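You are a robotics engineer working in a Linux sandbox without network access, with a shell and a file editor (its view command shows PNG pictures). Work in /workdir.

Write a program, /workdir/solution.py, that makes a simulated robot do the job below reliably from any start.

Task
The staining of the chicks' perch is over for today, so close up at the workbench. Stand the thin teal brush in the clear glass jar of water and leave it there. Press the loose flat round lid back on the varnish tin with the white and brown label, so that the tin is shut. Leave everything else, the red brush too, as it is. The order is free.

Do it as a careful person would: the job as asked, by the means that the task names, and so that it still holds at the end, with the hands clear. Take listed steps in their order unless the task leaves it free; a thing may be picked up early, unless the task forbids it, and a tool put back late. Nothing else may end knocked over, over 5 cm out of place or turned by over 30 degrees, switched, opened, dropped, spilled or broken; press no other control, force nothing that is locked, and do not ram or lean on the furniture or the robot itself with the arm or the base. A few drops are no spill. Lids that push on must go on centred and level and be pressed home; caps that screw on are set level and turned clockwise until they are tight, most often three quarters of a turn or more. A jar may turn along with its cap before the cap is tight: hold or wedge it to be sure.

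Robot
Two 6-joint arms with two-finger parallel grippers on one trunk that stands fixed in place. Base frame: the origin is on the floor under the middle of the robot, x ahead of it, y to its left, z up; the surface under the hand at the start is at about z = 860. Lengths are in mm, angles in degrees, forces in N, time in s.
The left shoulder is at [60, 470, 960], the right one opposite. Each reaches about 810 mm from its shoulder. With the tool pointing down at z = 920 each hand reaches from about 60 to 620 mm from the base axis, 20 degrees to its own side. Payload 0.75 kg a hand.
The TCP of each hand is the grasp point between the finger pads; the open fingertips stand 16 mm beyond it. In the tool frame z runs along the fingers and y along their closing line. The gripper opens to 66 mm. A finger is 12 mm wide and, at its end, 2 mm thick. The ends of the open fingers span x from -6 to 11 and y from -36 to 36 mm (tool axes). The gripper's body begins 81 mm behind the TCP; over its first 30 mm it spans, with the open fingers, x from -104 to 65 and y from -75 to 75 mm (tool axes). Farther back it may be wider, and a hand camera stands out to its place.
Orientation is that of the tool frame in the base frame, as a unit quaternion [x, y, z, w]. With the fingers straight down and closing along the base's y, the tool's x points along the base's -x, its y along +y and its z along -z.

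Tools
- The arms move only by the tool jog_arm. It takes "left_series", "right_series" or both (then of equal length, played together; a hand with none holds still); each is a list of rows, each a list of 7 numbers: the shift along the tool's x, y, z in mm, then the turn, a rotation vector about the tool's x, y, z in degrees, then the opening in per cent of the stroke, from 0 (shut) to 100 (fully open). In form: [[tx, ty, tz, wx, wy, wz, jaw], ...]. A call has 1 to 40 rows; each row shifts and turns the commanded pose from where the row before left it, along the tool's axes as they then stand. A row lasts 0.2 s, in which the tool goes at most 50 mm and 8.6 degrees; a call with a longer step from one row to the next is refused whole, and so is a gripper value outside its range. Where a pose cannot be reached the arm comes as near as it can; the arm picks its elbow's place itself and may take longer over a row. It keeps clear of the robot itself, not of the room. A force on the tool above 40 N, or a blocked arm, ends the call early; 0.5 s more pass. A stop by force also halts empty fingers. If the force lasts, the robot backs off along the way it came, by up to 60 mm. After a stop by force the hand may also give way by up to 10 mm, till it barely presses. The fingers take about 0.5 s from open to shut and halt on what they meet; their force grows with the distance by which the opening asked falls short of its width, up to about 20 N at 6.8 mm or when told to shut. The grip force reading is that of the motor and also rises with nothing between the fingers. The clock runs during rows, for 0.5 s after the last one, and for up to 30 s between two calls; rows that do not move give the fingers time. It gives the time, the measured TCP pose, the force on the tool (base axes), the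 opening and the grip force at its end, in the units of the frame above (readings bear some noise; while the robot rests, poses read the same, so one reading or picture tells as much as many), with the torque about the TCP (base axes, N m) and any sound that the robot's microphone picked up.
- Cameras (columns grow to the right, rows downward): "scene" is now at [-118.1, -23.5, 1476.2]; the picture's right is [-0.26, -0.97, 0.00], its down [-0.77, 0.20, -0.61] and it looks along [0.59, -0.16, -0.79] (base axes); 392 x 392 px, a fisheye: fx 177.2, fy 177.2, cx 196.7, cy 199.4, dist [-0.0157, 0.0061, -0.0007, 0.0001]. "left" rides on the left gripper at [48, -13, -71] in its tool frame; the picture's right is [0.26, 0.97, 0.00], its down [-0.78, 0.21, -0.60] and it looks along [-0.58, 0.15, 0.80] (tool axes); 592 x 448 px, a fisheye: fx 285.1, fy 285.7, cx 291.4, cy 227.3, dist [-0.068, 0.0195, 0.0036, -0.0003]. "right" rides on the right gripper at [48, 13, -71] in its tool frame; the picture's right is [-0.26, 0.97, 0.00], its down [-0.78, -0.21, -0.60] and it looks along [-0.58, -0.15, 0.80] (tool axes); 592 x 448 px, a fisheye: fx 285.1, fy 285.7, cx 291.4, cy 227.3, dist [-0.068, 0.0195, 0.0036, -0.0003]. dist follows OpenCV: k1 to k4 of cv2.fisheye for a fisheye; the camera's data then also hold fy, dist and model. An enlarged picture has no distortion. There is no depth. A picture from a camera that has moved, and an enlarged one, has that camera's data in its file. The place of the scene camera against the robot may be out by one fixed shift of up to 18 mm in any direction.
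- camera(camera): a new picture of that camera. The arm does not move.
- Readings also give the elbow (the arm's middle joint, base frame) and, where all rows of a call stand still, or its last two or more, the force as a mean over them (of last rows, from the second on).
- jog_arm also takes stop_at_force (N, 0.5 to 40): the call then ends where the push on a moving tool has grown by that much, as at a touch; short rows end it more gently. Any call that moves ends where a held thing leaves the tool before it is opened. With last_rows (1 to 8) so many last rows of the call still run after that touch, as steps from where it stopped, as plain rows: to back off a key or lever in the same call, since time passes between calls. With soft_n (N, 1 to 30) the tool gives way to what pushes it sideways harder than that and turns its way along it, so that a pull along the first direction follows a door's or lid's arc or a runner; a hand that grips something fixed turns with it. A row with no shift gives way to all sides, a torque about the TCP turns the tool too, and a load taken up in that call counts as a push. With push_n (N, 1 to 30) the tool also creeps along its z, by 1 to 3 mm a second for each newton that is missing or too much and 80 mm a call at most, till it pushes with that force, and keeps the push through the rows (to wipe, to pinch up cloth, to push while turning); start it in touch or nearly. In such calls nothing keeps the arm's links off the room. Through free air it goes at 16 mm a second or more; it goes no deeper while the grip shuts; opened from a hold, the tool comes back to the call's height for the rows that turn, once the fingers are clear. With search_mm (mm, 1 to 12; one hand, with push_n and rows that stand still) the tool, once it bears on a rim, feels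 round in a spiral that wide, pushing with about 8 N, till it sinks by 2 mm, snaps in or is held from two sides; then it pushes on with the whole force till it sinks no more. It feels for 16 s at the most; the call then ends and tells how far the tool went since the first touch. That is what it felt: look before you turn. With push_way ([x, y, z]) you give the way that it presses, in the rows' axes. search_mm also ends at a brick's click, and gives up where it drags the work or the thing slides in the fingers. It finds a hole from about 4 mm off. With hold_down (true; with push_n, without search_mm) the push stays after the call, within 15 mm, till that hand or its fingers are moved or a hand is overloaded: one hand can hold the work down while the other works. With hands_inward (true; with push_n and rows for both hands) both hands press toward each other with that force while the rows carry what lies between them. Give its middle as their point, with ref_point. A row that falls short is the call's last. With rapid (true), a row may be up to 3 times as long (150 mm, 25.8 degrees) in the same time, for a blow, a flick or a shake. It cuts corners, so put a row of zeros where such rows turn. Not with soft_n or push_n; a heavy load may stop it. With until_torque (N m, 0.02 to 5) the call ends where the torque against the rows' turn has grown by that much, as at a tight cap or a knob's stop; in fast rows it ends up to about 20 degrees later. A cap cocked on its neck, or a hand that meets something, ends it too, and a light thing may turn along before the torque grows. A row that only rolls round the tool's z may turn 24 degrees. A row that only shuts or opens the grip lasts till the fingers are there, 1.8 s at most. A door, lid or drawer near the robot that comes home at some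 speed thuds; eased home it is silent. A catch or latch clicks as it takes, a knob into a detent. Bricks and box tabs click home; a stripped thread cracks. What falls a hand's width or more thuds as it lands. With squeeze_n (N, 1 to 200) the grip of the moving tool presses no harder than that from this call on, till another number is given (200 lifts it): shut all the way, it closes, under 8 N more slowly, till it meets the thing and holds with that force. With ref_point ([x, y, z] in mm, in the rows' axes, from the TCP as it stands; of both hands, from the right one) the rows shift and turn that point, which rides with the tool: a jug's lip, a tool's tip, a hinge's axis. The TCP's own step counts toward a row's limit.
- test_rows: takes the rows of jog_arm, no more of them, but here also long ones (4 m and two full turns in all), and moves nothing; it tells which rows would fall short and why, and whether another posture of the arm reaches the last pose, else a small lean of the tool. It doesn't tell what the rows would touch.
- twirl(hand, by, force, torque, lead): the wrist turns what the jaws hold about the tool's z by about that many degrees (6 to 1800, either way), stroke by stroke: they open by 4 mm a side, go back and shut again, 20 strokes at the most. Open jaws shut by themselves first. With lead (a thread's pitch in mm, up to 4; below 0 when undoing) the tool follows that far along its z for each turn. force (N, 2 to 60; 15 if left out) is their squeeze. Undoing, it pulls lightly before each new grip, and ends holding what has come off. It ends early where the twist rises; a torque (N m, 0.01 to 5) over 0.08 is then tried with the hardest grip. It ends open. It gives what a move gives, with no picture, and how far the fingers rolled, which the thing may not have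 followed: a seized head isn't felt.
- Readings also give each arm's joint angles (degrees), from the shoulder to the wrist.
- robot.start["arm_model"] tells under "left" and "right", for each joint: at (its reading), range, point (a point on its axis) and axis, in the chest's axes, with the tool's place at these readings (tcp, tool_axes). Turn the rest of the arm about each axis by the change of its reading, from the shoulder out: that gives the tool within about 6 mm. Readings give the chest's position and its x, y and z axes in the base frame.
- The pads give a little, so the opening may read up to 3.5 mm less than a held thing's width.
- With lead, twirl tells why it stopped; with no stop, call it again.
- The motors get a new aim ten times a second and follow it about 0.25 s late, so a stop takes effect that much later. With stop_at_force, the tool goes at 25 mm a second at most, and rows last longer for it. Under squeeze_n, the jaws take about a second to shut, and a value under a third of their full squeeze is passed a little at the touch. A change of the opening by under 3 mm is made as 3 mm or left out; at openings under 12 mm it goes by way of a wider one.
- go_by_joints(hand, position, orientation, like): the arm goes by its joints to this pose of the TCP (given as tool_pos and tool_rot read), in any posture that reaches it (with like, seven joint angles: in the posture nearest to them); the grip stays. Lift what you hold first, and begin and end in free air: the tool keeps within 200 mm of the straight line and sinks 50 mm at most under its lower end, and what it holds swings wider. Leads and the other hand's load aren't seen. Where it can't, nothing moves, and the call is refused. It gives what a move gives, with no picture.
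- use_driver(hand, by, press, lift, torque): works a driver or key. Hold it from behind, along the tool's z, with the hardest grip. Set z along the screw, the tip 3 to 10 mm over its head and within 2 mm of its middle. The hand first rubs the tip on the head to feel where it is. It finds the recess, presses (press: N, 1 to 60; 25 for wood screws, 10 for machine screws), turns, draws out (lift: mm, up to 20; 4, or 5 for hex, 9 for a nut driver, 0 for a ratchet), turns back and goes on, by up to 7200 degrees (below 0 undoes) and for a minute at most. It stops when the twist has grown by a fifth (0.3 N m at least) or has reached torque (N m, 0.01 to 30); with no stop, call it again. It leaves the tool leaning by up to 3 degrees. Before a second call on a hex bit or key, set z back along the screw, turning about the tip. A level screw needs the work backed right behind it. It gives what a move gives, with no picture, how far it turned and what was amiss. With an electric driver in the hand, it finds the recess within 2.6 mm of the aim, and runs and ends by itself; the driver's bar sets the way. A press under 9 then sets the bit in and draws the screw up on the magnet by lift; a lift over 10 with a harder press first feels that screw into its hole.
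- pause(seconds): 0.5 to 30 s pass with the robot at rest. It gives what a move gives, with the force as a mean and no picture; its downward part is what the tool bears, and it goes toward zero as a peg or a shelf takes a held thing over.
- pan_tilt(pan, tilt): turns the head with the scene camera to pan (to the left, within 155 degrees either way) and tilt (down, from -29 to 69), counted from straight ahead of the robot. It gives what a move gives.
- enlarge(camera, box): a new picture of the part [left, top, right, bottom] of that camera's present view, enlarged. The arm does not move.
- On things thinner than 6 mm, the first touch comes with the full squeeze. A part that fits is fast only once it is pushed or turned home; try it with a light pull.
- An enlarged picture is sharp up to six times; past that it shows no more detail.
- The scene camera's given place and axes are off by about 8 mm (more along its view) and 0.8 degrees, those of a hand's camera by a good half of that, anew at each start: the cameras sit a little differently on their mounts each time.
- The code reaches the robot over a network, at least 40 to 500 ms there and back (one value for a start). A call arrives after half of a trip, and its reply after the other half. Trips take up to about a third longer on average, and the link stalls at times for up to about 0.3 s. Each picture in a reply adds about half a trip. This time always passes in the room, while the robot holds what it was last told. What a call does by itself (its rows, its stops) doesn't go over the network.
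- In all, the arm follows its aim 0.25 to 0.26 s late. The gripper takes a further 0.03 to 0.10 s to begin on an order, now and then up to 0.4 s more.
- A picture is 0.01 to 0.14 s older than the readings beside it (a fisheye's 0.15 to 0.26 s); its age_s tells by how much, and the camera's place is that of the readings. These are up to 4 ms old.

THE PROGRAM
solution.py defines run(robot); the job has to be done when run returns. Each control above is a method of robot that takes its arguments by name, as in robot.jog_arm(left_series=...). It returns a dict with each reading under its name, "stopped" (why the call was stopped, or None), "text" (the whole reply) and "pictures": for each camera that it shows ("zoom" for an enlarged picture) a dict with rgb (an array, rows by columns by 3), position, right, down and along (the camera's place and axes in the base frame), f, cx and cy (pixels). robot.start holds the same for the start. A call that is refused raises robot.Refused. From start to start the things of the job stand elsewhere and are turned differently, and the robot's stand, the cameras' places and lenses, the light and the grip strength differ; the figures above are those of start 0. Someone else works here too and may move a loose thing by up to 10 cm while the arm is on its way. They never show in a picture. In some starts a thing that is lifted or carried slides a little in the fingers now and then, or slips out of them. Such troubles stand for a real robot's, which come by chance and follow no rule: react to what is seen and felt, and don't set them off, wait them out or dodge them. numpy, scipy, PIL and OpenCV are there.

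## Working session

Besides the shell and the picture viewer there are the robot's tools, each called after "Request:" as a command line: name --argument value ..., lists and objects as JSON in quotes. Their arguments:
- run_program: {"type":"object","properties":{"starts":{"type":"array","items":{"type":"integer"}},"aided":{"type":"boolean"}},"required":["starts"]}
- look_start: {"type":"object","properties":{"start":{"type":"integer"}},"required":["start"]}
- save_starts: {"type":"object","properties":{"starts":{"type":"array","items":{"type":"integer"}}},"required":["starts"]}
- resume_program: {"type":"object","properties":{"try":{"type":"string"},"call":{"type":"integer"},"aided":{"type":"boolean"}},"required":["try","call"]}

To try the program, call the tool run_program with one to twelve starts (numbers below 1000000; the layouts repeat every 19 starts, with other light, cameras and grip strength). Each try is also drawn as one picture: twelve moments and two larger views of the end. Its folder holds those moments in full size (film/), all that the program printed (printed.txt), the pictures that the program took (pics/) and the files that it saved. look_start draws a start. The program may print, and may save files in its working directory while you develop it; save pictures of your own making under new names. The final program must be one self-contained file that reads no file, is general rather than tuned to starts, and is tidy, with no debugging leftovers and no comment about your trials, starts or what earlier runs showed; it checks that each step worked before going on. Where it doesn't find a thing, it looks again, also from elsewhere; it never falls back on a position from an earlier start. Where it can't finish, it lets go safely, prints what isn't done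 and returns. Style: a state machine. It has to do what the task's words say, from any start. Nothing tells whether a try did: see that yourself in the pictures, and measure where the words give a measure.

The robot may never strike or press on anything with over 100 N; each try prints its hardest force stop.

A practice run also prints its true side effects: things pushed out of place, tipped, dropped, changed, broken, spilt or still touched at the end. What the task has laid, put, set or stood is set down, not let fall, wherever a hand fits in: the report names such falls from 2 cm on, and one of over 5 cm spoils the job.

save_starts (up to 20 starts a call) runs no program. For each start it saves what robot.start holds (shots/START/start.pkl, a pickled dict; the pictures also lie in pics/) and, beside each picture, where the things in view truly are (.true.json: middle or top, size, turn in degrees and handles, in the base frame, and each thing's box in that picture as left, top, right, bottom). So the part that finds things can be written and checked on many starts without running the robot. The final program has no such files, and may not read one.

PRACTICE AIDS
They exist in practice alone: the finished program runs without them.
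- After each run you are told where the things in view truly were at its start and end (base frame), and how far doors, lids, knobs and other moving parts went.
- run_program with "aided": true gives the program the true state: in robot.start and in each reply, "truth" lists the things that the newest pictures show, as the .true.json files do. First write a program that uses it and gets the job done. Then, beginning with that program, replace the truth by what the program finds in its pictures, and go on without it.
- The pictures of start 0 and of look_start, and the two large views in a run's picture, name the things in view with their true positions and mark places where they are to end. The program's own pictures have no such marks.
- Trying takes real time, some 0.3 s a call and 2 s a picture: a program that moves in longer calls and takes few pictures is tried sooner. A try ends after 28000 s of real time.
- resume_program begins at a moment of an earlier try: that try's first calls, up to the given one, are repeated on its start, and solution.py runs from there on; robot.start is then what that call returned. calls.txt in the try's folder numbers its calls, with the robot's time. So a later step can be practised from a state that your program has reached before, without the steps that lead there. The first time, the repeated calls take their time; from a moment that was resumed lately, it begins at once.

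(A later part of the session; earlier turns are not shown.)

```bash
cd /workdir && cat src/a_head.py src/b_view.py
```

```text
"""Close up at the workbench: stand the teal brush in the water jar and shut the varnish tin.

The brush is taken by its handle, turned bristles down and lowered into the jar.
The lid is wider than the grip, so it is slid over the bench's edge, pinched there,
laid on the tin, slid to the middle of the rim and pressed until it snaps.
Lengths are in mm and angles in degrees, in the robot's base frame.
"""
from collections import Counter, namedtuple
from enum import Enum
from itertools import cycle, islice, product

import cv2
import numpy as np
from scipy.ndimage import median_filter
from scipy.optimize import least_squares
from scipy.spatial.transform import Rotation

BENCH = 860.0
UP = np.array([0.0, 0.0, 1.0])
AHEAD = np.array([1.0, 0.0, 0.0])

LID_RADIUS, LID_HEIGHT = 49.5, 3.5
DAB_RADIUS, DAB_HEIGHT = 16.1, 2.0          # the varnish dab in the middle of the lid
TIN_RADIUS, TIN_HEIGHT = 53.2, 117.0
OPENING_RADIUS, OPENING_DEPTH = 46.5, 4.0
LABEL_TOP, LABEL_BOTTOM = 5.8, 110.1        # below the tin's rim
JAR_RADIUS, JAR_HEIGHT, JAR_FLOOR, MOUTH_RADIUS = 41.0, 110.0, 5.5, 34.0
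WATER_RADIUS, WATER_HEIGHT = 38.4, 62.2
BRUSH_LENGTH, HANDLE_LENGTH, BRUSH_RADIUS = 199.0, 134.0, 5.0
TIN_TOP, JAR_TOP = BENCH + TIN_HEIGHT, BENCH + JAR_HEIGHT
FINGERTIP = np.array([3.5, 0.0, 16.0])      # the middle of the fingers' ends, in the tool frame


# ---------------------------------------------------------------- geometry

Pose = namedtuple('Pose', 'position axes')


def turn(axis, degrees):
    """Rotation matrix about the x, y or z axis."""
    c, s = np.cos(np.radians(degrees)), np.sin(np.radians(degrees))
    return np.array({'x': [[1, 0, 0], [0, c, -s], [0, s, c]],
                     'y': [[c, 0, s], [0, 1, 0], [-s, 0, c]],
                     'z': [[c, -s, 0], [s, c, 0], [0, 0, 1]]}[axis], float)


def turn_by(vector):
    return Rotation.from_rotvec(vector, degrees=True).as_matrix()


def turn_vector(matrix):
    return Rotation.from_matrix(matrix).as_rotvec(degrees=True)


def unit(v):
    return v / (np.linalg.norm(v, axis=-1, keepdims=True) + 1e-12)


def flat(v):
    return np.asarray(v, float) * [1, 1, 0]


def at_height(point, z):
    return np.array([point[0], point[1], z], float)


def heading(v):
    return float(np.degrees(np.arctan2(v[1], v[0])))


def spokes(degrees):
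    """Level unit vectors with these headings."""
    a = np.radians(degrees)
    return np.stack([np.cos(a), np.sin(a), np.zeros_like(a)], -1)


def wrap(degrees):
    return (degrees + 180.0) % 360.0 - 180.0


def distance(a, b):
    return float(np.linalg.norm(np.asarray(a) - b, axis=-1).max())


def limited(v, length):
    return v * min(1.0, length / (np.linalg.norm(v) + 1e-9))


# ---------------------------------------------------------------- pictures

# Channels are weights on the logarithms of red, green and blue.
SHADE = (1 / 3, 1 / 3, 1 / 3)
WHITENESS = (0.0, 0.0, 1.0)
WARMTH = (1.0, 0.0, -1.0)                   # high on varnish, middling on wood, none on metal
COOLNESS = (-1.0, 0.0, 1.0)
TEAL = (-1.0, 0.5, 0.5)
GOLD = (0.0, 1.0, -1.0)

Outline = namedtuple('Outline', 'points along falls channel')


class View:
    """A picture with the place, axes and lens of its camera."""

    def __init__(self, picture):
        self.rgb = cv2.GaussianBlur(np.asarray(picture['rgb'], np.float32), (0, 0), 0.7) + 12.0
        self.position = np.array(picture['position'], float)
        self.axes = np.column_stack([picture[k] for k in ('right', 'down', 'along')]).astype(float)
        self.focal = np.array([picture['f'], picture.get('fy', picture['f'])], float)
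        self.middle = np.array([picture['cx'], picture['cy']], float)
        self.fisheye = picture['dist'] if picture.get('model') == 'fisheye' else None
        self.size = np.array(self.rgb.shape[1::-1])

    def project(self, points):
        local = (np.asarray(points, float) - self.position) @ self.axes
        if self.fisheye is None:
            gain = 1.0 / np.maximum(local[..., 2], 1e-3)
        else:
            radius = np.hypot(local[..., 0], local[..., 1]) + 1e-9
            angle = np.arctan2(radius, local[..., 2])
            gain = angle * np.polyval([*self.fisheye[::-1], 1.0], angle ** 2) / radius
        return self.middle + self.focal * local[..., :2] * gain[..., None]

    def rays(self, pixels):
        xy = (np.asarray(pixels, float) - self.middle) / self.focal
        return unit(np.concatenate([xy, np.ones_like(xy[..., :1])], -1)) @ self.axes.T

    def on_plane(self, pixels, z):
        """Where pixels of an enlarged picture lie on the level plane at height z."""
        rays = self.rays(pixels)
        return self.position + rays * ((z - self.position[2]) / np.minimum(rays[..., 2:], -0.05))

    def levelled(self, point, z):
        """The point at height z that looks the same as the given one."""
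        return self.on_plane(self.project(point), z)

    def read(self, image, points):
        """Values of an image of this view at a 2-D array of points; NaN outside it."""
        return lookup(image, self.project(points))

    def channel(self, weights):
        return np.log(self.rgb) @ np.asarray(weights, np.float32)


def lookup(image, pixels):
    pixels = np.clip(pixels, -10, 10000).astype(np.float32)
    return cv2.remap(np.asarray(image, np.float32), pixels[..., 0], pixels[..., 1], cv2.INTER_LINEAR,
                     borderMode=cv2.BORDER_CONSTANT, borderValue=(np.nan,) * 4)


def circle(centre, radius, degrees, channel, toward=None):
    """Outline of a level circle; the channel falls outward, or else toward the given way."""
    outward = spokes(degrees)
    falls = outward if toward is None else np.tile(toward, (len(degrees), 1))
    return Outline(centre + radius * outward, spokes(degrees + 90), falls, np.tile(channel, (len(degrees), 1)))


def segment(start, end, toward, count, channel):
    start, end = np.asarray(start, float), np.asarray(end, float)
    points = start + np.outer((np.arange(count) + 0.5) / count, end - start)
    return Outline(points, *(np.tile(np.asarray(v, float), (count, 1)) for v in (unit(end - start), toward, channel)))


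def joined(outlines):
    return Outline(*(np.concatenate(arrays) for arrays in zip(*outlines)))


def placed(outline, position, axes):
    return Outline(position + outline.points @ axes.T, outline.along @ axes.T, outline.falls @ axes.T, outline.channel)


def leaning(tilt):
    return turn('x', tilt[0]) @ turn('y', tilt[1])


def picture_normals(view, outline):
    pixels = view.project(outline.points)
    normals = unit(view.project(outline.points + 0.1 * outline.along) - pixels)[:, ::-1] * [1, -1]
    way = view.project(outline.points + 0.1 * outline.falls) - pixels
    return pixels, normals * np.sign(np.sum(normals * way, 1))[:, None]


def fit_outline(view, model, guess, spread, reaches, contrast):
    """Move a model until its outline lies on the picture's edges.

    model(x) gives the outline, spread is the doubt about each entry of the guess and
    reaches are the search widths in pixels, one for each round. Returns x and, for each
    point of the outline, whether an edge bears it out.
    """
    x = guess = np.asarray(guess, float)
    for reach in reaches:
        outline = model(x)
        pixels, normals = picture_normals(view, outline)
        steps = np.arange(-np.ceil(reach) - 2, np.ceil(reach) + 2.01, 0.5)
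        colours = lookup(view.rgb, pixels[:, None] + steps[None, :, None] * normals[:, None])
        colours = np.log(colours) if reach > 4 else colours / colours.mean(1, keepdims=True)
        profile = np.einsum('nsc,nc->ns', colours, outline.channel)
        fall = np.nan_to_num(profile[:, :-6] - profile[:, 6:])
        steps = steps[3:-3]
        best = 1 + np.argmax((fall * (1 - 0.4 * (steps / steps[-1]) ** 2))[:, 1:-1], 1)
        before, peak, after = (fall[np.arange(len(fall)), best + k] for k in (-1, 0, 1))
        fine = np.clip((after - before) / (2 * np.maximum(2 * peak - before - after, 1e-6)), -1, 1)
        edges = pixels + (steps[best] + 0.5 * fine)[:, None] * normals
        seen = peak > contrast

        def misses(y):
            return np.sum((view.project(model(y).points) - edges) * normals, 1)

        x = least_squares(lambda y: np.r_[misses(y)[seen], (y - guess) / spread], x,
                          loss='cauchy', f_scale=max(0.6, reach / 6), max_nfev=25).x
    return x, seen & (np.abs(misses(x)) < 1.5)


def best_shifts(view, outline, shifts, gap, cap):
    """Shifts that lay the outline on many edges, judged gap pixels to either side; the best first."""
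    normals = gap * picture_normals(view, outline)[1]
    pixels = view.project(outline.points + shifts[:, None])
    colours = np.log(cv2.GaussianBlur(view.rgb, (0, 0), gap / 3))
    fall = np.einsum('snc,nc->sn', lookup(colours, pixels - normals) - lookup(colours, pixels + normals),
                     outline.channel)
    shifts = shifts[np.argsort(-np.clip(np.nan_to_num(fall), -cap / 3, cap).mean(1))]
    while len(shifts):
        yield shifts[0]
        shifts = shifts[np.linalg.norm(shifts - shifts[0], axis=1) > 12]


def lattice(*ranges):
    """All points of a grid, given (start, stop, step) for each axis."""
    axes = [np.arange(start, stop + 1e-6, step) for start, stop, step in ranges]
    return np.stack(np.meshgrid(*axes, indexing='ij'), -1).reshape(-1, len(ranges))
```

```bash
cd /workdir && cat src/c_find.py
```

```text
# ---------------------------------------------------------------- finding things

def blobs(mask, least):
    """Pixel lists of the connected parts of a mask, the largest first."""
    _, labels, stats, _ = cv2.connectedComponentsWithStats(mask.astype(np.uint8))
    areas = stats[:, cv2.CC_STAT_AREA]
    large = [k for k in np.argsort(-areas) if k and areas[k] >= least]
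    return [np.argwhere(labels == k)[:, ::-1] for k in large[:15]]


def find_mount_error(view, position, axes, width):
    """Shift of a hand camera against its given place, in tool axes, from the open fingertips."""
    parts = []
    for side in (-1, 1):
        y = side * width / 2
        parts += [segment([5, y, 0], [-5, y, 0], [0, 0, -1], 12, SHADE),
                  segment([5, y + side * 1.4, 0], [10.2, y + side * 7.8, -20], [-1, 0, 0], 16, SHADE),
                  segment([-5, y, 0], [-10.4, y, -20], [1, 0, 0], 16, SHADE)]
    tips = joined(parts)

    def model(shift):
        return placed(tips, position + axes @ (FINGERTIP - shift), axes)

    shifts = lattice((-15, 15, 1), (-15, 15, 1), (-15, 15, 2.5)) @ view.axes.T
    guess = -next(best_shifts(view, model(np.zeros(3)), shifts, 4, 0.3)) @ axes
    shift, held = fit_outline(view, model, guess, 10.0, (6, 3), 0.1)
    return shift if held.mean() > 0.6 and held.reshape(2, -1).mean(1).min() > 0.4 else None


def fit_dab(view, guess):
    """Pose of the lid's dab, at the distance its size tells; None if it is no dab on bare metal."""
    degrees = np.arange(0.0, 360.0, 4.0)

    def ring(x, radius=DAB_RADIUS):
        return placed(circle(np.zeros(3), radius, degrees, WARMTH), x[:3], leaning(x[3:]))

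    reach = 0.3 * DAB_RADIUS * view.focal[0] / np.linalg.norm(guess - view.position)
    x, held = fit_outline(view, ring, [*guess, 0, 0], np.array([30, 30, 30, 3, 3]), (reach, reach / 2, 3), 0.2)
    warmth = view.read(view.channel(WARMTH), np.stack([ring(x, radius).points for radius in (10, 24, 30, 36)]))
    if held.mean() < 0.5 or np.mean(warmth[0] > 0.4) < 0.5 or np.mean(warmth[1:] < 0.35) < 0.6:
        return None
    return Pose(x[:3], leaning(x[3:])) if np.linalg.norm(x[3:]) < 20 else None


def find_lid(view, z=BENCH + 40):
    """Middle of the lid, which lies about level at about the height z, from its round orange dab; or None."""
    red, green = view.rgb[..., 0], view.rgb[..., 1]
    orange = (view.channel(WARMTH) > 0.7) & (red > 1.15 * green) & (red < 2.0 * green)
    for blob in blobs(cv2.morphologyEx(orange.astype(np.uint8), cv2.MORPH_OPEN, np.ones((5, 5))), 60):
        (x, y), radius = cv2.minEnclosingCircle(view.on_plane(blob, z)[:, :2].astype(np.float32))
        dab = fit_dab(view, np.array([x, y, z])) if 0.65 < radius / DAB_RADIUS < 1.5 else None
        if dab is not None and BENCH - 35 < dab.position[2] < z + 120:
            return dab.position
    return None


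def facing(view, centre, radius):
    """Heading from an upright cylinder to the camera, and half the arc that the camera sees."""
    toward = flat(view.position - centre)
    return heading(toward), np.degrees(np.arccos(min(0.9, radius / np.linalg.norm(toward))))


def scan(view, shape, z, gap, cap):
    """Places at height z, anywhere in the view, where an outline fits; the best first."""
    middle = view.on_plane(view.size / 2, z)
    gap *= view.focal[0] / np.linalg.norm(middle - view.position)
    step = max(gap, view.size[0] / 150)
    places = view.on_plane(lattice((0, view.size[0], step), (0, view.size[1], step)), z)
    for shift in best_shifts(view, placed(shape(view, middle), middle, np.eye(3)), places - middle, gap, cap):
        yield middle + shift


def tin_outline(view, top):
    """The edges of the tin's label about the middle of its rim: top, both sides, bottom."""
    toward, half = facing(view, top, TIN_RADIUS)
    front = toward + np.linspace(-0.9, 0.9, 24) * half
    sides = [segment(TIN_RADIUS * out - 12 * UP, TIN_RADIUS * out - 64 * UP, out, 24, WHITENESS)
             for out in spokes(toward + np.array([-half, half]))]
    return joined([circle(-LABEL_TOP * UP, TIN_RADIUS, front, WHITENESS, UP), *sides,
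                   circle(-LABEL_BOTTOM * UP, TIN_RADIUS, front, WARMTH, -UP)])


def fit_tin(view):
    """Middle of the rim of the tin with the white and brown label, at the distance its size tells, or None."""
    for guess in islice(scan(view, tin_outline, TIN_TOP, 3.0, 0.5), 4):
        x = np.r_[guess, 0, 0]
        scale = view.focal[0] / np.linalg.norm(guess - view.position)
        for reaches in ((4 * scale, 2 * scale), (3, 2)):
            outline = tin_outline(view, x[:3])
            x, held = fit_outline(view, lambda y: placed(outline, y[:3], leaning(y[3:])), x,
                                  np.array([20, 20, 20, 0.7, 0.7]), reaches, 0.12)
        top, left, right, bottom = held.reshape(4, -1).mean(1)
        if top + left + right + 2 * bottom > 2.9 and bottom > 0.3 and abs(x[2] - TIN_TOP) < 35:
            return x[:3]
    return None


def find_tin(view):
    """Middle of the varnish tin as it stands on the bench, or None."""
    top = fit_tin(view)
    return None if top is None else view.levelled(top, TIN_TOP) - TIN_HEIGHT / 2 * UP


def water_outline(view, foot):
    """The edges of the water in the jar, about the middle of the jar's foot."""
    toward, half = facing(view, foot, WATER_RADIUS)
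    arc = np.linspace(-1, 1, 24)
    sides = [segment(WATER_RADIUS * out + JAR_FLOOR * UP, WATER_RADIUS * out + WATER_HEIGHT * UP, out, 8, COOLNESS)
             for out in spokes(toward + np.array([-half, half]))]
    return joined([circle(JAR_FLOOR * UP, WATER_RADIUS, toward + arc * half, COOLNESS),
                   circle(WATER_HEIGHT * UP, WATER_RADIUS, toward + 180 + arc * (180 - half), COOLNESS), *sides])


def find_jar(view):
    """Middle of the water jar, or None."""
    foot = next(scan(view, water_outline, BENCH, 4.0, 0.2))
    scale = view.focal[0] / np.linalg.norm(foot - view.position)
    outline = water_outline(view, foot)

    def water(x):
        return placed(outline, at_height(x, BENCH), np.diag(x[[2, 2, 3]]))

    x, held = fit_outline(view, water, [*foot[:2], 1, 1], np.array([10, 10, 0.01, 0.03]), (4 * scale, 4, 3), 0.07)
    border = view.project(water(x).points)
    middle = border.mean(0)
    inside, outside = lookup(view.channel(COOLNESS), middle + np.multiply.outer([0.8, 1.3], border - middle))
    watery = held.mean() + np.mean(inside - outside > 0.12) > 1.33
    return at_height(x, BENCH + JAR_HEIGHT / 2) if watery else None


def teal_mask(view):
    return (view.channel(TEAL) > 0.65) & (np.abs(view.channel(GOLD) + 0.15) < 0.25)


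def main_axis(points):
    """Middle of a cloud of points, its longest way, and each point's place along and across that way."""
    middle = points.mean(0)
    ways = np.linalg.svd(points - middle, full_matrices=False)[2]
    return middle, ways[0], (points - middle) @ ways[0], (points - middle) @ ways[1]


def find_handles(view):
    """The two ends of each thin teal stick, taken to lie on the bench."""
    found = []
    for blob in blobs(cv2.morphologyEx(teal_mask(view).astype(np.uint8), cv2.MORPH_CLOSE, np.ones((5, 5))), 60):
        middle, way, along, across = main_axis(view.on_plane(blob, BENCH + BRUSH_RADIUS))
        if 35 < np.ptp(along) < 1.25 * HANDLE_LENGTH and across.std() < BRUSH_RADIUS:
            found.append((middle + along.min() * way, middle + along.max() * way))
    return found


def find_brush(view):
    """The two ends of the lying teal brush, that of the handle first, or None."""
    gold = view.channel(GOLD)
    for ends in find_handles(view):
        ways = unit(np.array([ends[0] - ends[1], ends[1] - ends[0]]))
        ferrule = []
        for end, way in zip(ends, ways):
            patch = end + lattice((6, 36, 1), (-6, 6, 1)) @ [way, np.cross(UP, way)]
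            ferrule.append(np.nan_to_num(view.read(gold, patch.reshape(31, -1, 3)) - np.median(gold)).max(1).mean())
        k = np.argmax(ferrule)
        if ferrule[k] > 0.2 + max(ferrule[1 - k], 0.05):
            return ends[k] + np.outer([-HANDLE_LENGTH, BRUSH_LENGTH - HANDLE_LENGTH], ways[k])
    return None


def find_held_brush(view, collar, way):
    """Tip and direction of the hanging brush, given where its handle should end and point; or None."""
    start, end = view.project([collar - HANDLE_LENGTH * way, collar])
    scale = view.focal[0] / np.linalg.norm(collar - view.position)
    across = unit(end - start)[::-1] * [1, -1]
    parts = [blob for blob in blobs(teal_mask(view), 25) if abs((blob.mean(0) - end) @ across) < 60 * scale]
    if not parts:
        return None
    middle, line, along, _ = main_axis(np.concatenate(parts).astype(float))
    if np.ptp(along) < 30 * scale:
        return None
    ends = sorted(middle + np.outer([along.min(), along.max()], line), key=lambda pixel: pixel @ (end - start))
    upper, lower = view.rays(ends)
    normal = unit(np.cross(upper, lower))
    way = unit(way - (way @ normal) * normal)
    collar = view.position + ((collar - view.position) @ lower) * lower
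    return collar + (BRUSH_LENGTH - HANDLE_LENGTH - BRUSH_RADIUS) * way, way


def brush_in_jar(view, jar):
    """Whether a teal handle rises from the jar's floor over its rim."""
    floor = lattice((-36, 36, 6), (-36, 36, 6), (0, 0, 1))
    tips = at_height(jar, BENCH + JAR_FLOOR) + floor[np.linalg.norm(floor, axis=1) < WATER_RADIUS, None]
    rests = at_height(jar, JAR_TOP) + (MOUTH_RADIUS - BRUSH_RADIUS) * spokes(np.arange(0.0, 360.0, 5.0))
    handles = tips[:, :, None] + unit(rests - tips)[:, :, None] * np.linspace(85, BRUSH_LENGTH - 10, 15)[:, None]
    teal = cv2.dilate(teal_mask(view).astype(np.uint8), np.ones((3, 3)))
    return np.nan_to_num(view.read(teal, handles.reshape(-1, 15, 3))).mean(1).max() > 0.7


def find_edge(view, lid):
    """The x of the bench's front edge before the lid, where the top gives way to the darker face, or None."""
    grid = at_height(lid, BENCH) + lattice((-260, 20, 1), (-240, 240, 4), (0, 0, 1)).reshape(281, -1, 3)
    shade = view.read(view.channel(SHADE), grid)
    seen = np.isfinite(shade[6:] - shade[:-6])
    shade = median_filter(np.nan_to_num(shade), (9, 1))
    rise = (shade[6:] - shade[:-6]) * seen
    steps = np.flatnonzero(np.clip(rise, -0.1, 0.2).sum(1) > 0.14 * np.maximum(seen.sum(1), 60))
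    if not len(steps):
        return None
    near = np.arange(max(steps[-1] - 6, 0), steps[-1] + 1)
    return grid[3 + near[np.argmax(rise[near].mean(1))], 0, 0]
```

```bash
cd /workdir && cat src/d_arm.py src/e_bench.py
```

```text
# ---------------------------------------------------------------- the arms

JOINT_RANGE = np.array([[-170, -100, 6, -170, 18, -171], [170, 66, 172, 170, 121, 171]])
ELBOW = np.array([59.55, 0.0, 300.0])       # from the shoulder, with all joints at zero
FOREARM, HAND, WRIST_REACH, STROKE = 300.0, 200.0, 590.0, 66.0
TRAVEL_HEIGHT = TIN_TOP + 35
HAND_BOX = [140, 0, 440, 300]               # the part of a hand camera's picture around and beyond the fingertips


class Setback(Exception):
    """A step has not worked."""


def tool_axes(bearing, dip, roll=0.0):
    """Axes of a tool that points toward this heading and this far below the level."""
    return turn('z', bearing) @ turn('y', dip + 90) @ turn('z', roll)


def hand_boxes(opening):
    """Boxes in the tool frame that hold the hand, each as its two opposite corners."""
    body = [[[-35, -35, -260], [35, 35, -110]],         # wrist
            [[-114, -28, -155], [0, 28, -102]],         # block on the back of the hand
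            [[-26, -75, -116], [26, 75, -80]],          # rail of the fingers
            [[20, -30, -104], [66, 30, -66]]]           # camera
    finger = np.array([[[-29, 0, -80], [29, 28, -35]],
                       [[-19, 0, -35], [20, 20, -5]],
                       [[-6, 0, -5], [11, 6, 16]]]) + [0, opening / 2, 0]
    return np.concatenate([body, finger, np.sort(finger * [1, -1, 1], axis=1)])


def clearance(pose, opening, points):
    """Least distance from the hand to the points."""
    local = ((points - pose.position) @ pose.axes)[:, None]
    boxes = hand_boxes(opening)
    return np.linalg.norm(local - np.clip(local, boxes[:, 0], boxes[:, 1]), axis=-1).min(initial=1000.0)


def cylinder(middle, radius, height):
    """Points on the wall and the top of an upright cylinder."""
    ring = spokes(np.arange(0.0, 360.0, 10.0))
    wall = [radius * ring + z * UP for z in np.linspace(-height / 2, height / 2, 8)]
    return middle + np.concatenate([*wall, radius / 2 * ring + height / 2 * UP])


class Rig:
    """The link to the robot, with its latest readings and the sounds it has heard."""

    def __init__(self, robot):
        self.robot = robot
        self.readings = dict(robot.start)
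        self.heard = ''

    def call(self, tool, **arguments):
        try:
            reply = getattr(self.robot, tool)(**arguments)
        except self.robot.Refused as refusal:
            raise Setback(f'{tool} was refused: {refusal}') from refusal
        self.readings.update(reply)
        self.heard += ' '.join(line for line in reply['text'].splitlines() if line.startswith('heard'))
        if reply.get('stopped'):
            raise Setback(f'{tool} was stopped: {reply["stopped"]}')
        return reply

    def enlarge(self, camera, box):
        return View(self.call('enlarge', camera=camera, box=[int(edge) for edge in box])['pictures']['zoom'])


class Arm:
    """One arm with its gripper and camera."""

    def __init__(self, rig, name):
        self.rig, self.name = rig, name
        self.side = 1 if name == 'left' else -1
        self.shoulder = np.array([60.0, 470.0 * self.side, 960.0])
        self.opening = STROKE
        self.mount_error = None
        self.offset = np.zeros(3)           # where the readings put a place, less where the scene camera does
        self.load = None                    # points of the held thing, in the tool frame

    @property
    def pose(self):
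        readings = self.rig.readings
        return Pose(np.array(readings[f'{self.name}_tool_pos'], float),
                    Rotation.from_quat(readings[f'{self.name}_tool_rot']).as_matrix())

    @property
    def joints(self):
        return np.delete(self.rig.readings[f'{self.name}_joint angles'], 2)

    @property
    def width(self):
        return self.rig.readings[f'{self.name}_width']

    @property
    def holding(self):
        return self.opening == 0 and self.width > 0.8

    def pose_at(self, joints):
        upper = turn('z', -self.side * joints[0]) @ turn('y', joints[1])
        fore = upper @ turn('y', joints[2])
        axes = fore @ turn('z', -self.side * joints[3]) @ turn('y', joints[4]) @ turn('z', -self.side * joints[5])
        return Pose(self.shoulder + upper @ ELBOW + FOREARM * fore[:, 2] + HAND * axes[:, 2], axes)

    def joints_at(self, pose):
        """Joint angles for a pose, with the wrist always bent the same way; None if it is out of easy reach."""
        wrist = pose.position - HAND * pose.axes[:, 2] - self.shoulder
        span, upper = np.linalg.norm(wrist), np.linalg.norm(ELBOW)
        if span > WRIST_REACH or np.linalg.norm(flat(wrist)) < 130:
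            return None
        rise, shoulder, elbow, crank = np.degrees(np.arccos([
            wrist[2] / span, (upper ** 2 + span ** 2 - FOREARM ** 2) / (2 * upper * span),
            (span ** 2 - upper ** 2 - FOREARM ** 2) / (2 * upper * FOREARM), ELBOW[2] / upper]))
        hand = (turn('z', heading(wrist)) @ turn('y', rise - shoulder + elbow)).T @ pose.axes
        joints = np.array([-self.side * heading(wrist), rise - shoulder - crank, elbow + crank,
                           -self.side * heading(hand[:, 2]), np.degrees(np.arccos(np.clip(hand[2, 2], -1, 1))),
                           -self.side * heading(hand[2] * [-1, 1, 0])])
        return joints if np.all(JOINT_RANGE[0] < joints) and np.all(joints < JOINT_RANGE[1]) else None

    def posture(self, poses):
        """Joint angles at the first pose, if the arm can go on from there through the others; else None."""
        path = [self.joints_at(pose) for pose in poses]
        smooth = all(joints is not None for joints in path) and np.abs(np.diff(path, axis=0)).max(initial=0) < 60
        return path[0] if smooth else None

    def lowest(self, joints):
        """Height of the lowest point of the hand and its load."""
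        points = [corner for box in hand_boxes(self.opening) for corner in product(*box.T)]
        points += [] if self.load is None else list(self.load)
        pose = self.pose_at(joints)
        return pose.position[2] + (np.array(points) @ pose.axes[2]).min()

    def raised(self, joints):
        """This posture, lifted at the shoulder until the hand is above everything on the bench."""
        while self.lowest(joints) < TRAVEL_HEIGHT and joints[1] > JOINT_RANGE[0, 1]:
            joints = joints - [0, 1, 0, 0, 0, 0]
        return joints

    def route(self, start, end):
        """Postures from one raised posture to another between which the hand stays high."""
        swing = np.abs(end - start)[:5].max()
        high = min(self.lowest(joints) for joints in np.linspace(start, end, 12)) > TRAVEL_HEIGHT - 10
        if np.abs(end - start).max() < 10 or (swing < 70 and high):
            return [end]
        middle = self.raised((start + end) / 2)
        return self.route(start, middle) + self.route(middle, end)

    def travel(self, pose):
        """Go over the things on the bench to a pose."""
        goal = self.joints_at(pose)
        if goal is None:
            raise Setback(f'the {self.name} arm cannot reach there')
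        start = self.raised(self.joints)
        for joints in [start, *self.route(start, self.raised(goal)), goal]:
            if np.abs(joints - self.joints).max() > 2:
                position, axes = self.pose_at(joints)
                self.rig.call('go_by_joints', hand=self.name, position=position.tolist(),
                              orientation=Rotation.from_matrix(axes).as_quat().tolist(),
                              like=np.insert(joints, 2, 0.0).tolist())
                self.check_hold()

    def park(self):
        self.travel(Pose(self.shoulder + [240, 0, 200], tool_axes(0, 90)))
        self.open(STROKE)
        if self.mount_error is None:
            self.jog()
            self.look()

    def jog(self, shift=(0.0, 0.0, 0.0), spin=(0.0, 0.0, 0.0), step=20.0, rest=2, **options):
        """Shift the aim along the base's axes and turn it about the tool's, by up to step mm a row."""
        count = int(np.clip(np.ceil(max(np.linalg.norm(shift) / step, np.linalg.norm(spin) / 5)), 1, 40 - rest))
        shift, spin, axes = np.divide(shift, count), np.divide(spin, count), self.pose.axes
        rows = [[*(shift @ axes @ turn_by(k * spin)), *spin] for k in range(count)] + [[0.0] * 6] * rest
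        series = [[*map(float, row), 100 * self.opening / STROKE] for row in rows]
        self.rig.call('jog_arm', **{f'{self.name}_series': series}, **options)
        self.check_hold()

    def reach(self, goal, step=15.0, within=2.0, rounds=4):
        """Go straight to a pose, and make up for what the soft joints leave of the way."""
        for _ in range(rounds):
            position, axes = self.pose
            self.jog(goal.position - position, turn_vector(axes.T @ goal.axes), step)
            if distance(self.pose.position, goal.position) < within:
                return

    def press(self, force, shift=(0.0, 0.0, 0.0), rest=3):
        """Bear down with this force while shifting sideways."""
        self.jog(shift, step=4.0, rest=rest, push_n=force, push_way=(-UP @ self.pose.axes).tolist())

    def open(self, opening):
        self.load = None
        if opening != self.opening:
            self.opening = opening
            self.jog(rest=3)

    def check_hold(self):
        if self.load is not None and not self.holding:
            raise Setback(f'the {self.name} hand is empty')

    def look(self):
        """A view from the hand's camera, put right by what it shows of the open fingertips."""
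        view = self.rig.enlarge(self.name, HAND_BOX)
        position, axes = self.pose
        if self.mount_error is None and self.width > 30:
            self.mount_error = find_mount_error(view, position, axes, self.width)
        if self.mount_error is not None:
            view.position += axes @ self.mount_error
        return view


# ---------------------------------------------------------------- what is on the bench

CLOSE, MEDIUM, WIDE = 30, 42, 54            # half widths of enlargements, in pixels of the scene picture
FINDERS = {'tin': find_tin, 'jar': find_jar, 'lid': find_lid, 'brush': find_brush}


def middle_of(thing):
    return np.reshape(thing, (-1, 3)).mean(0)


class Bench:
    """Where the scene camera last saw the tin, the jar, the lid and the brush."""

    def __init__(self, rig, arms):
        self.rig, self.arms = rig, arms
        self.things = dict.fromkeys(FINDERS)
        self.pan = self.overview = self.height_error = None

    def __getitem__(self, name):
        if self.things[name] is None:
            raise Setback(f'the {name} is not to be seen')
        return self.things[name]

    def turn_head(self, pan):
        if pan != self.pan:
            self.rig.call('pan_tilt', pan=pan, tilt=50)
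            self.rig.call('pause', seconds=0.5)
            self.pan, self.overview = pan, View(self.rig.call('camera', camera='scene')['pictures']['scene'])

    def view(self, point, half=CLOSE):
        middle = np.clip(self.overview.project(point), half, self.overview.size - half).round()
        view = self.rig.enlarge('scene', [*(middle - half), *(middle + half)])
        view.position[2] -= self.height_error or 0.0
        return view

    def sweep(self):
        for y in (30, -250, 310):
            yield self.view(np.array([380.0, y, BENCH + 20]), WIDE)

    def other_views(self):
        """Views with the head turned, then from the hands."""
        for pan in (35, -35):
            self.turn_head(pan)
            yield from self.sweep()
        for arm in self.arms:
            views = []
            for y in (330, 90):
                arm.travel(Pose(np.array([300.0, arm.side * y, 1120.0]), tool_axes(0, 80)))
                views.append(arm.look())
                views[-1].position -= arm.offset
            arm.park()
            yield from views

    def search(self, name, views):
        """Find a thing in one of the views, and then closely if the scene camera can."""
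        for view in views:
            rough = FINDERS[name](view)
            if rough is not None:
                close = FINDERS[name](self.view(middle_of(rough)))
                return rough if close is None else close
        return None

    def track(self, name):
        """Where a thing is now; it is sought first where it was."""
        last = self.things[name]
        found = None if last is None else FINDERS[name](self.view(middle_of(last)))
        return found if found is not None and distance(found, last) < 20 else self.search(name, self.sweep())

    def locate(self, name):
        """Find a thing afresh while the arms are parked, from elsewhere too if need be."""
        self.turn_head(0)
        found = self.track(name)
        if found is None:
            found = self.search(name, self.other_views())
            self.turn_head(0)
        self.things[name] = found
        return found is not None

    def gauge_camera(self):
        """Learn from the tin's known height how much too high the scene camera's given place is."""
        if self.height_error is None and self.locate('tin'):
            top = fit_tin(self.view(self['tin']))
            self.height_error = None if top is None else top[2] - TIN_TOP

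    def moved(self, *names):
        """Look at these things again, and tell whether one of them has been moved."""
        shifts = [0.0]
        for name in names:
            found = None if self.things[name] is None else self.track(name)
            if found is not None:
                shifts.append(distance(found, self.things[name]))
                self.things[name] = found
        return max(shifts) > 12

    def walls(self, *names):
        """Points on the jar or the tin, for keeping clear of them."""
        sizes = {'jar': (JAR_RADIUS, JAR_HEIGHT), 'tin': (TIN_RADIUS, TIN_HEIGHT)}
        seen = [cylinder(self.things[name], *sizes[name]) for name in names if self.things[name] is not None]
        return np.concatenate([np.zeros((0, 3)), *seen])

    def hidden(self, point, radius, pose, opening):
        """How far a hand in this pose reaches into the scene camera's view of a ball about the point."""
        sight = point + np.outer(np.arange(0.0, 300.0, 6.0), unit(self.overview.position - point))
        return max(0.0, radius - clearance(pose, opening, sight))

    def bearing(self, point):
        return heading(point - self.overview.position)
```

```bash
cd /workdir && cat src/f_plan.py
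```

```text
# ---------------------------------------------------------------- choosing how to hold the hand

Plan = namedtuple('Plan', 'arm poses')

GRIPS_FROM_END = (38.0, 48.0, 58.0)         # where the brush's handle may be taken
BRUSH_OPENING, LID_OPENING = 26.0, 40.0
BRUSH_LEAN = 8.0                            # away from the hand, so that it comes to rest on the far rim
TIP_OVER_JAR = JAR_TOP + 35
FINGER_SPOT, SEATING_SPOT = 28.0, 20.0      # from the lid's middle to the finger, on the bench and on the tin
LID_FROM_EDGE = 19.0                        # from the bench's edge to the middle of the lid that is to be pinched
SLIDING_DIP, PINCH_DIP, LAYING_DIP = 87.0, 30.0, 4.0
LAYING_OFFSET = 27.0                        # the lid is laid this far short, so that the lower finger clears the tin


def best_plan(options, purpose):
    """The cheapest of (cost, room, arm, poses) that its arm can follow; a lack of room adds to the cost."""
    for _, room, arm, poses in sorted(options, key=lambda option: option[0] + 4 * max(0.0, 15 - option[1])):
        poses = [Pose(position + arm.offset, axes) for position, axes in poses]
        if room > 3 and arm.posture(poses) is not None:
            return Plan(arm, poses)
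    raise Setback(f'there is no room or reach to {purpose}')


def touching(point, axes):
    """The pose in which the ends of the shut fingers just touch a level surface at this point."""
    position = point - axes @ FINGERTIP
    return Pose(position + 6 * abs(axes[2, 0]) * UP, axes)


def plan_grasp(bench):
    """Poses to look at the brush, to grip it with the bristles toward the tool's x, and to lift it."""
    brush, walls, options = bench['brush'], bench.walls('jar', 'tin'), []
    for from_end, tilt, cant, skew in product(GRIPS_FROM_END, range(-30, 31, 10), (0, -8, 8), (0, -10, 10)):
        axes = tool_axes(heading(brush[0] - brush[1]) + skew, 90 + tilt) @ turn('x', cant)
        grip = touching(at_height(brush[0] + from_end * unit(brush[1] - brush[0]), BENCH), axes)
        poses = [Pose(grip.position + axes @ [70, 0, -95], axes), grip, Pose(grip.position + 50 * UP, axes)]
        room = min(clearance(poses[0], STROKE, walls) - 10, clearance(grip, BRUSH_OPENING, walls))
        cost = 0.7 * from_end + tilt ** 2 / 10 + 3 * abs(cant) + 2 * abs(skew)
        options += [(cost + 0.2 * distance(arm.shoulder, bench['jar']), room, arm, poses) for arm in bench.arms]
    return best_plan(options, 'take the brush')


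def plan_standing(bench, arm):
    """Poses with the held brush's tip over the jar and on its floor, and for drawing back."""
    jar, (end, tip), options = bench['jar'], arm.load, []
    way, walls = unit(tip - end), bench.walls('jar', 'tin')
    for swing, lean, short in product(range(-135, 136, 15), (BRUSH_LEAN, 0.0, -BRUSH_LEAN), (8.0, 16.0)):
        bearing = bench.bearing(jar) + swing
        axes = tool_axes(bearing, lean + np.degrees(np.arcsin(way[2])))
        aim = jar - short * spokes(bearing)
        poses = [Pose(at_height(aim, z) - axes @ tip, axes) for z in (TIP_OVER_JAR, BENCH + JAR_FLOOR)]
        poses.append(Pose(poses[1].position - 45 * spokes(bearing) + 25 * UP, axes))
        handle = poses[0].position + axes @ (end + (HANDLE_LENGTH - 40) * way)
        hidden = max(bench.hidden(point, 25, poses[0], 10) for point in (handle, jar))
        cost = 0.3 * abs(swing + 80 * arm.side) + 3 * (BRUSH_LEAN - lean + short) + 4 * hidden
        options.append((cost, clearance(poses[1], BRUSH_OPENING, walls), arm, poses))
    return best_plan(options, 'stand the brush in the jar')


def plan_slide(bench, goal):
    """Poses to look at the lid, to touch it beyond the dab, and to have slid it to the goal.

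    The shut fingers stand upright, for only then do their pads reach the lid.
    """
    lid, walls, options = bench['lid'], bench.walls('jar', 'tin'), []
    for side, swing in product((-80, -60, -30, 30, 60, 80), range(-180, 180, 10)):
        spot = FINGER_SPOT * spokes(side) + (LID_HEIGHT - DAB_HEIGHT) * UP
        axes = tool_axes(bench.bearing(goal) + swing, SLIDING_DIP)
        poses = [touching(place + spot, axes) for place in (lid + 70 * UP, lid, goal)]
        room = min(clearance(poses[0], STROKE, walls) - 10, *(clearance(pose, 0, walls) for pose in poses[1:]))
        cost = 0.1 * abs(swing) + 3 * sum(bench.hidden(place, DAB_RADIUS, pose, 0)
                                          for place, pose in zip((lid, goal), poses[1:]))
        options += [(cost + 0.1 * distance(arm.shoulder, lid + spot), room, arm, poses) for arm in bench.arms]
    return best_plan(options, 'slide the lid')


def plan_seating(bench):
    """Poses to look at the lid on the tin, to touch it, and to have slid it to the middle.

    The open hand leans, so that the upper finger's pad bears on the lid and the lower finger hangs beside the
    tin. The pad stays over the tin, but behind the lid's middle, lest the leading edge catch in the opening.
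    """
    lid, walls, options = bench['lid'], bench.walls('jar', 'tin'), []
    goal = at_height(bench['tin'], lid[2])
    walls = walls[walls[:, 2] < TIN_TOP - 5]
    spots = [spot for spot in SEATING_SPOT * spokes(np.arange(0.0, 360.0, 15.0))
             if distance(lid + spot, goal) < OPENING_RADIUS]
    spots.sort(key=lambda spot: spot @ (goal - lid))
    for spot, bearing, dip, roll in product(spots[:10], range(-105, 106, 15), (50, 60), (-90, 90)):
        axes = tool_axes(bearing, dip, roll)
        pad = axes @ FINGERTIP + STROKE / 2 * axes[:, 1] * np.sign(axes[2, 1]) - (LID_HEIGHT - DAB_HEIGHT) * UP
        poses = [Pose(place + spot - pad, axes) for place in (lid + 25 * UP - 50 * axes[:, 2], lid, goal)]
        hidden = max(bench.hidden(goal, DAB_RADIUS, poses[2], STROKE), bench.hidden(bench['tin'], 30, poses[2], STROKE))
        cost = 5 * hidden + 3 * max(0.0, spot @ unit(goal - lid) + 12) + (60 - dip)
        room = clearance(poses[2], STROKE, walls)
        for arm in bench.arms:
            outward = goal - arm.shoulder
            stretch = 0.1 * np.linalg.norm(outward) + 0.2 * abs(bearing - heading(outward)) + 0.1 * roll * arm.side
            options.append((cost + stretch, room, arm, poses))
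    return best_plan(options, 'seat the lid')


def pinch_poses(lid, axes):
    """Poses to look at the overhanging lid, before it, around its edge, and with it lifted."""
    inward = unit(flat(axes[:, 2]))
    return [Pose(lid - back * inward + rise * UP, axes) for back, rise in ((95, 55), (80, 12), (47, 5), (47, 80))]


def plan_pinch(bench):
    lid, walls, options = at_height(bench['lid'], BENCH + DAB_HEIGHT), bench.walls('jar', 'tin'), []
    for arm, bearing in product(bench.arms, (0, -15, 15)):
        poses = pinch_poses(lid, tool_axes(bearing, PINCH_DIP, -90 * arm.side))
        room = min(clearance(pose, LID_OPENING, walls) for pose in poses)
        options.append((2 * abs(bearing) + 0.2 * distance(arm.shoulder, lid), room, arm, poses))
    return best_plan(options, 'pinch the lid')


def laying_place(tin, axes):
    """Where the middle of the held lid is to be when the fingers open."""
    return at_height(tin, TIN_TOP + DAB_HEIGHT + 3) - LAYING_OFFSET * unit(flat(axes[:, 2]))


def plan_laying(bench, arm):
    """Poses with the held lid over the tin and on it, and for drawing back; the hand stays beside the view."""
    tin, walls, options = bench['tin'], bench.walls('jar'), []
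    for bearing in range(-90, 91, 10):
        axes = tool_axes(bearing, LAYING_DIP, -90 * arm.side)
        place = laying_place(tin, axes)
        down = place - axes @ middle_of(arm.load)
        poses = [Pose(position, axes) for position in (down + 40 * UP, down, down - 50 * spokes(bearing))]
        room = min(clearance(pose, LID_OPENING, walls) for pose in poses)
        options.append((abs(bearing - bench.bearing(tin) + 40 * arm.side), room, arm, poses))
    return best_plan(options, 'lay the lid on the tin')
```

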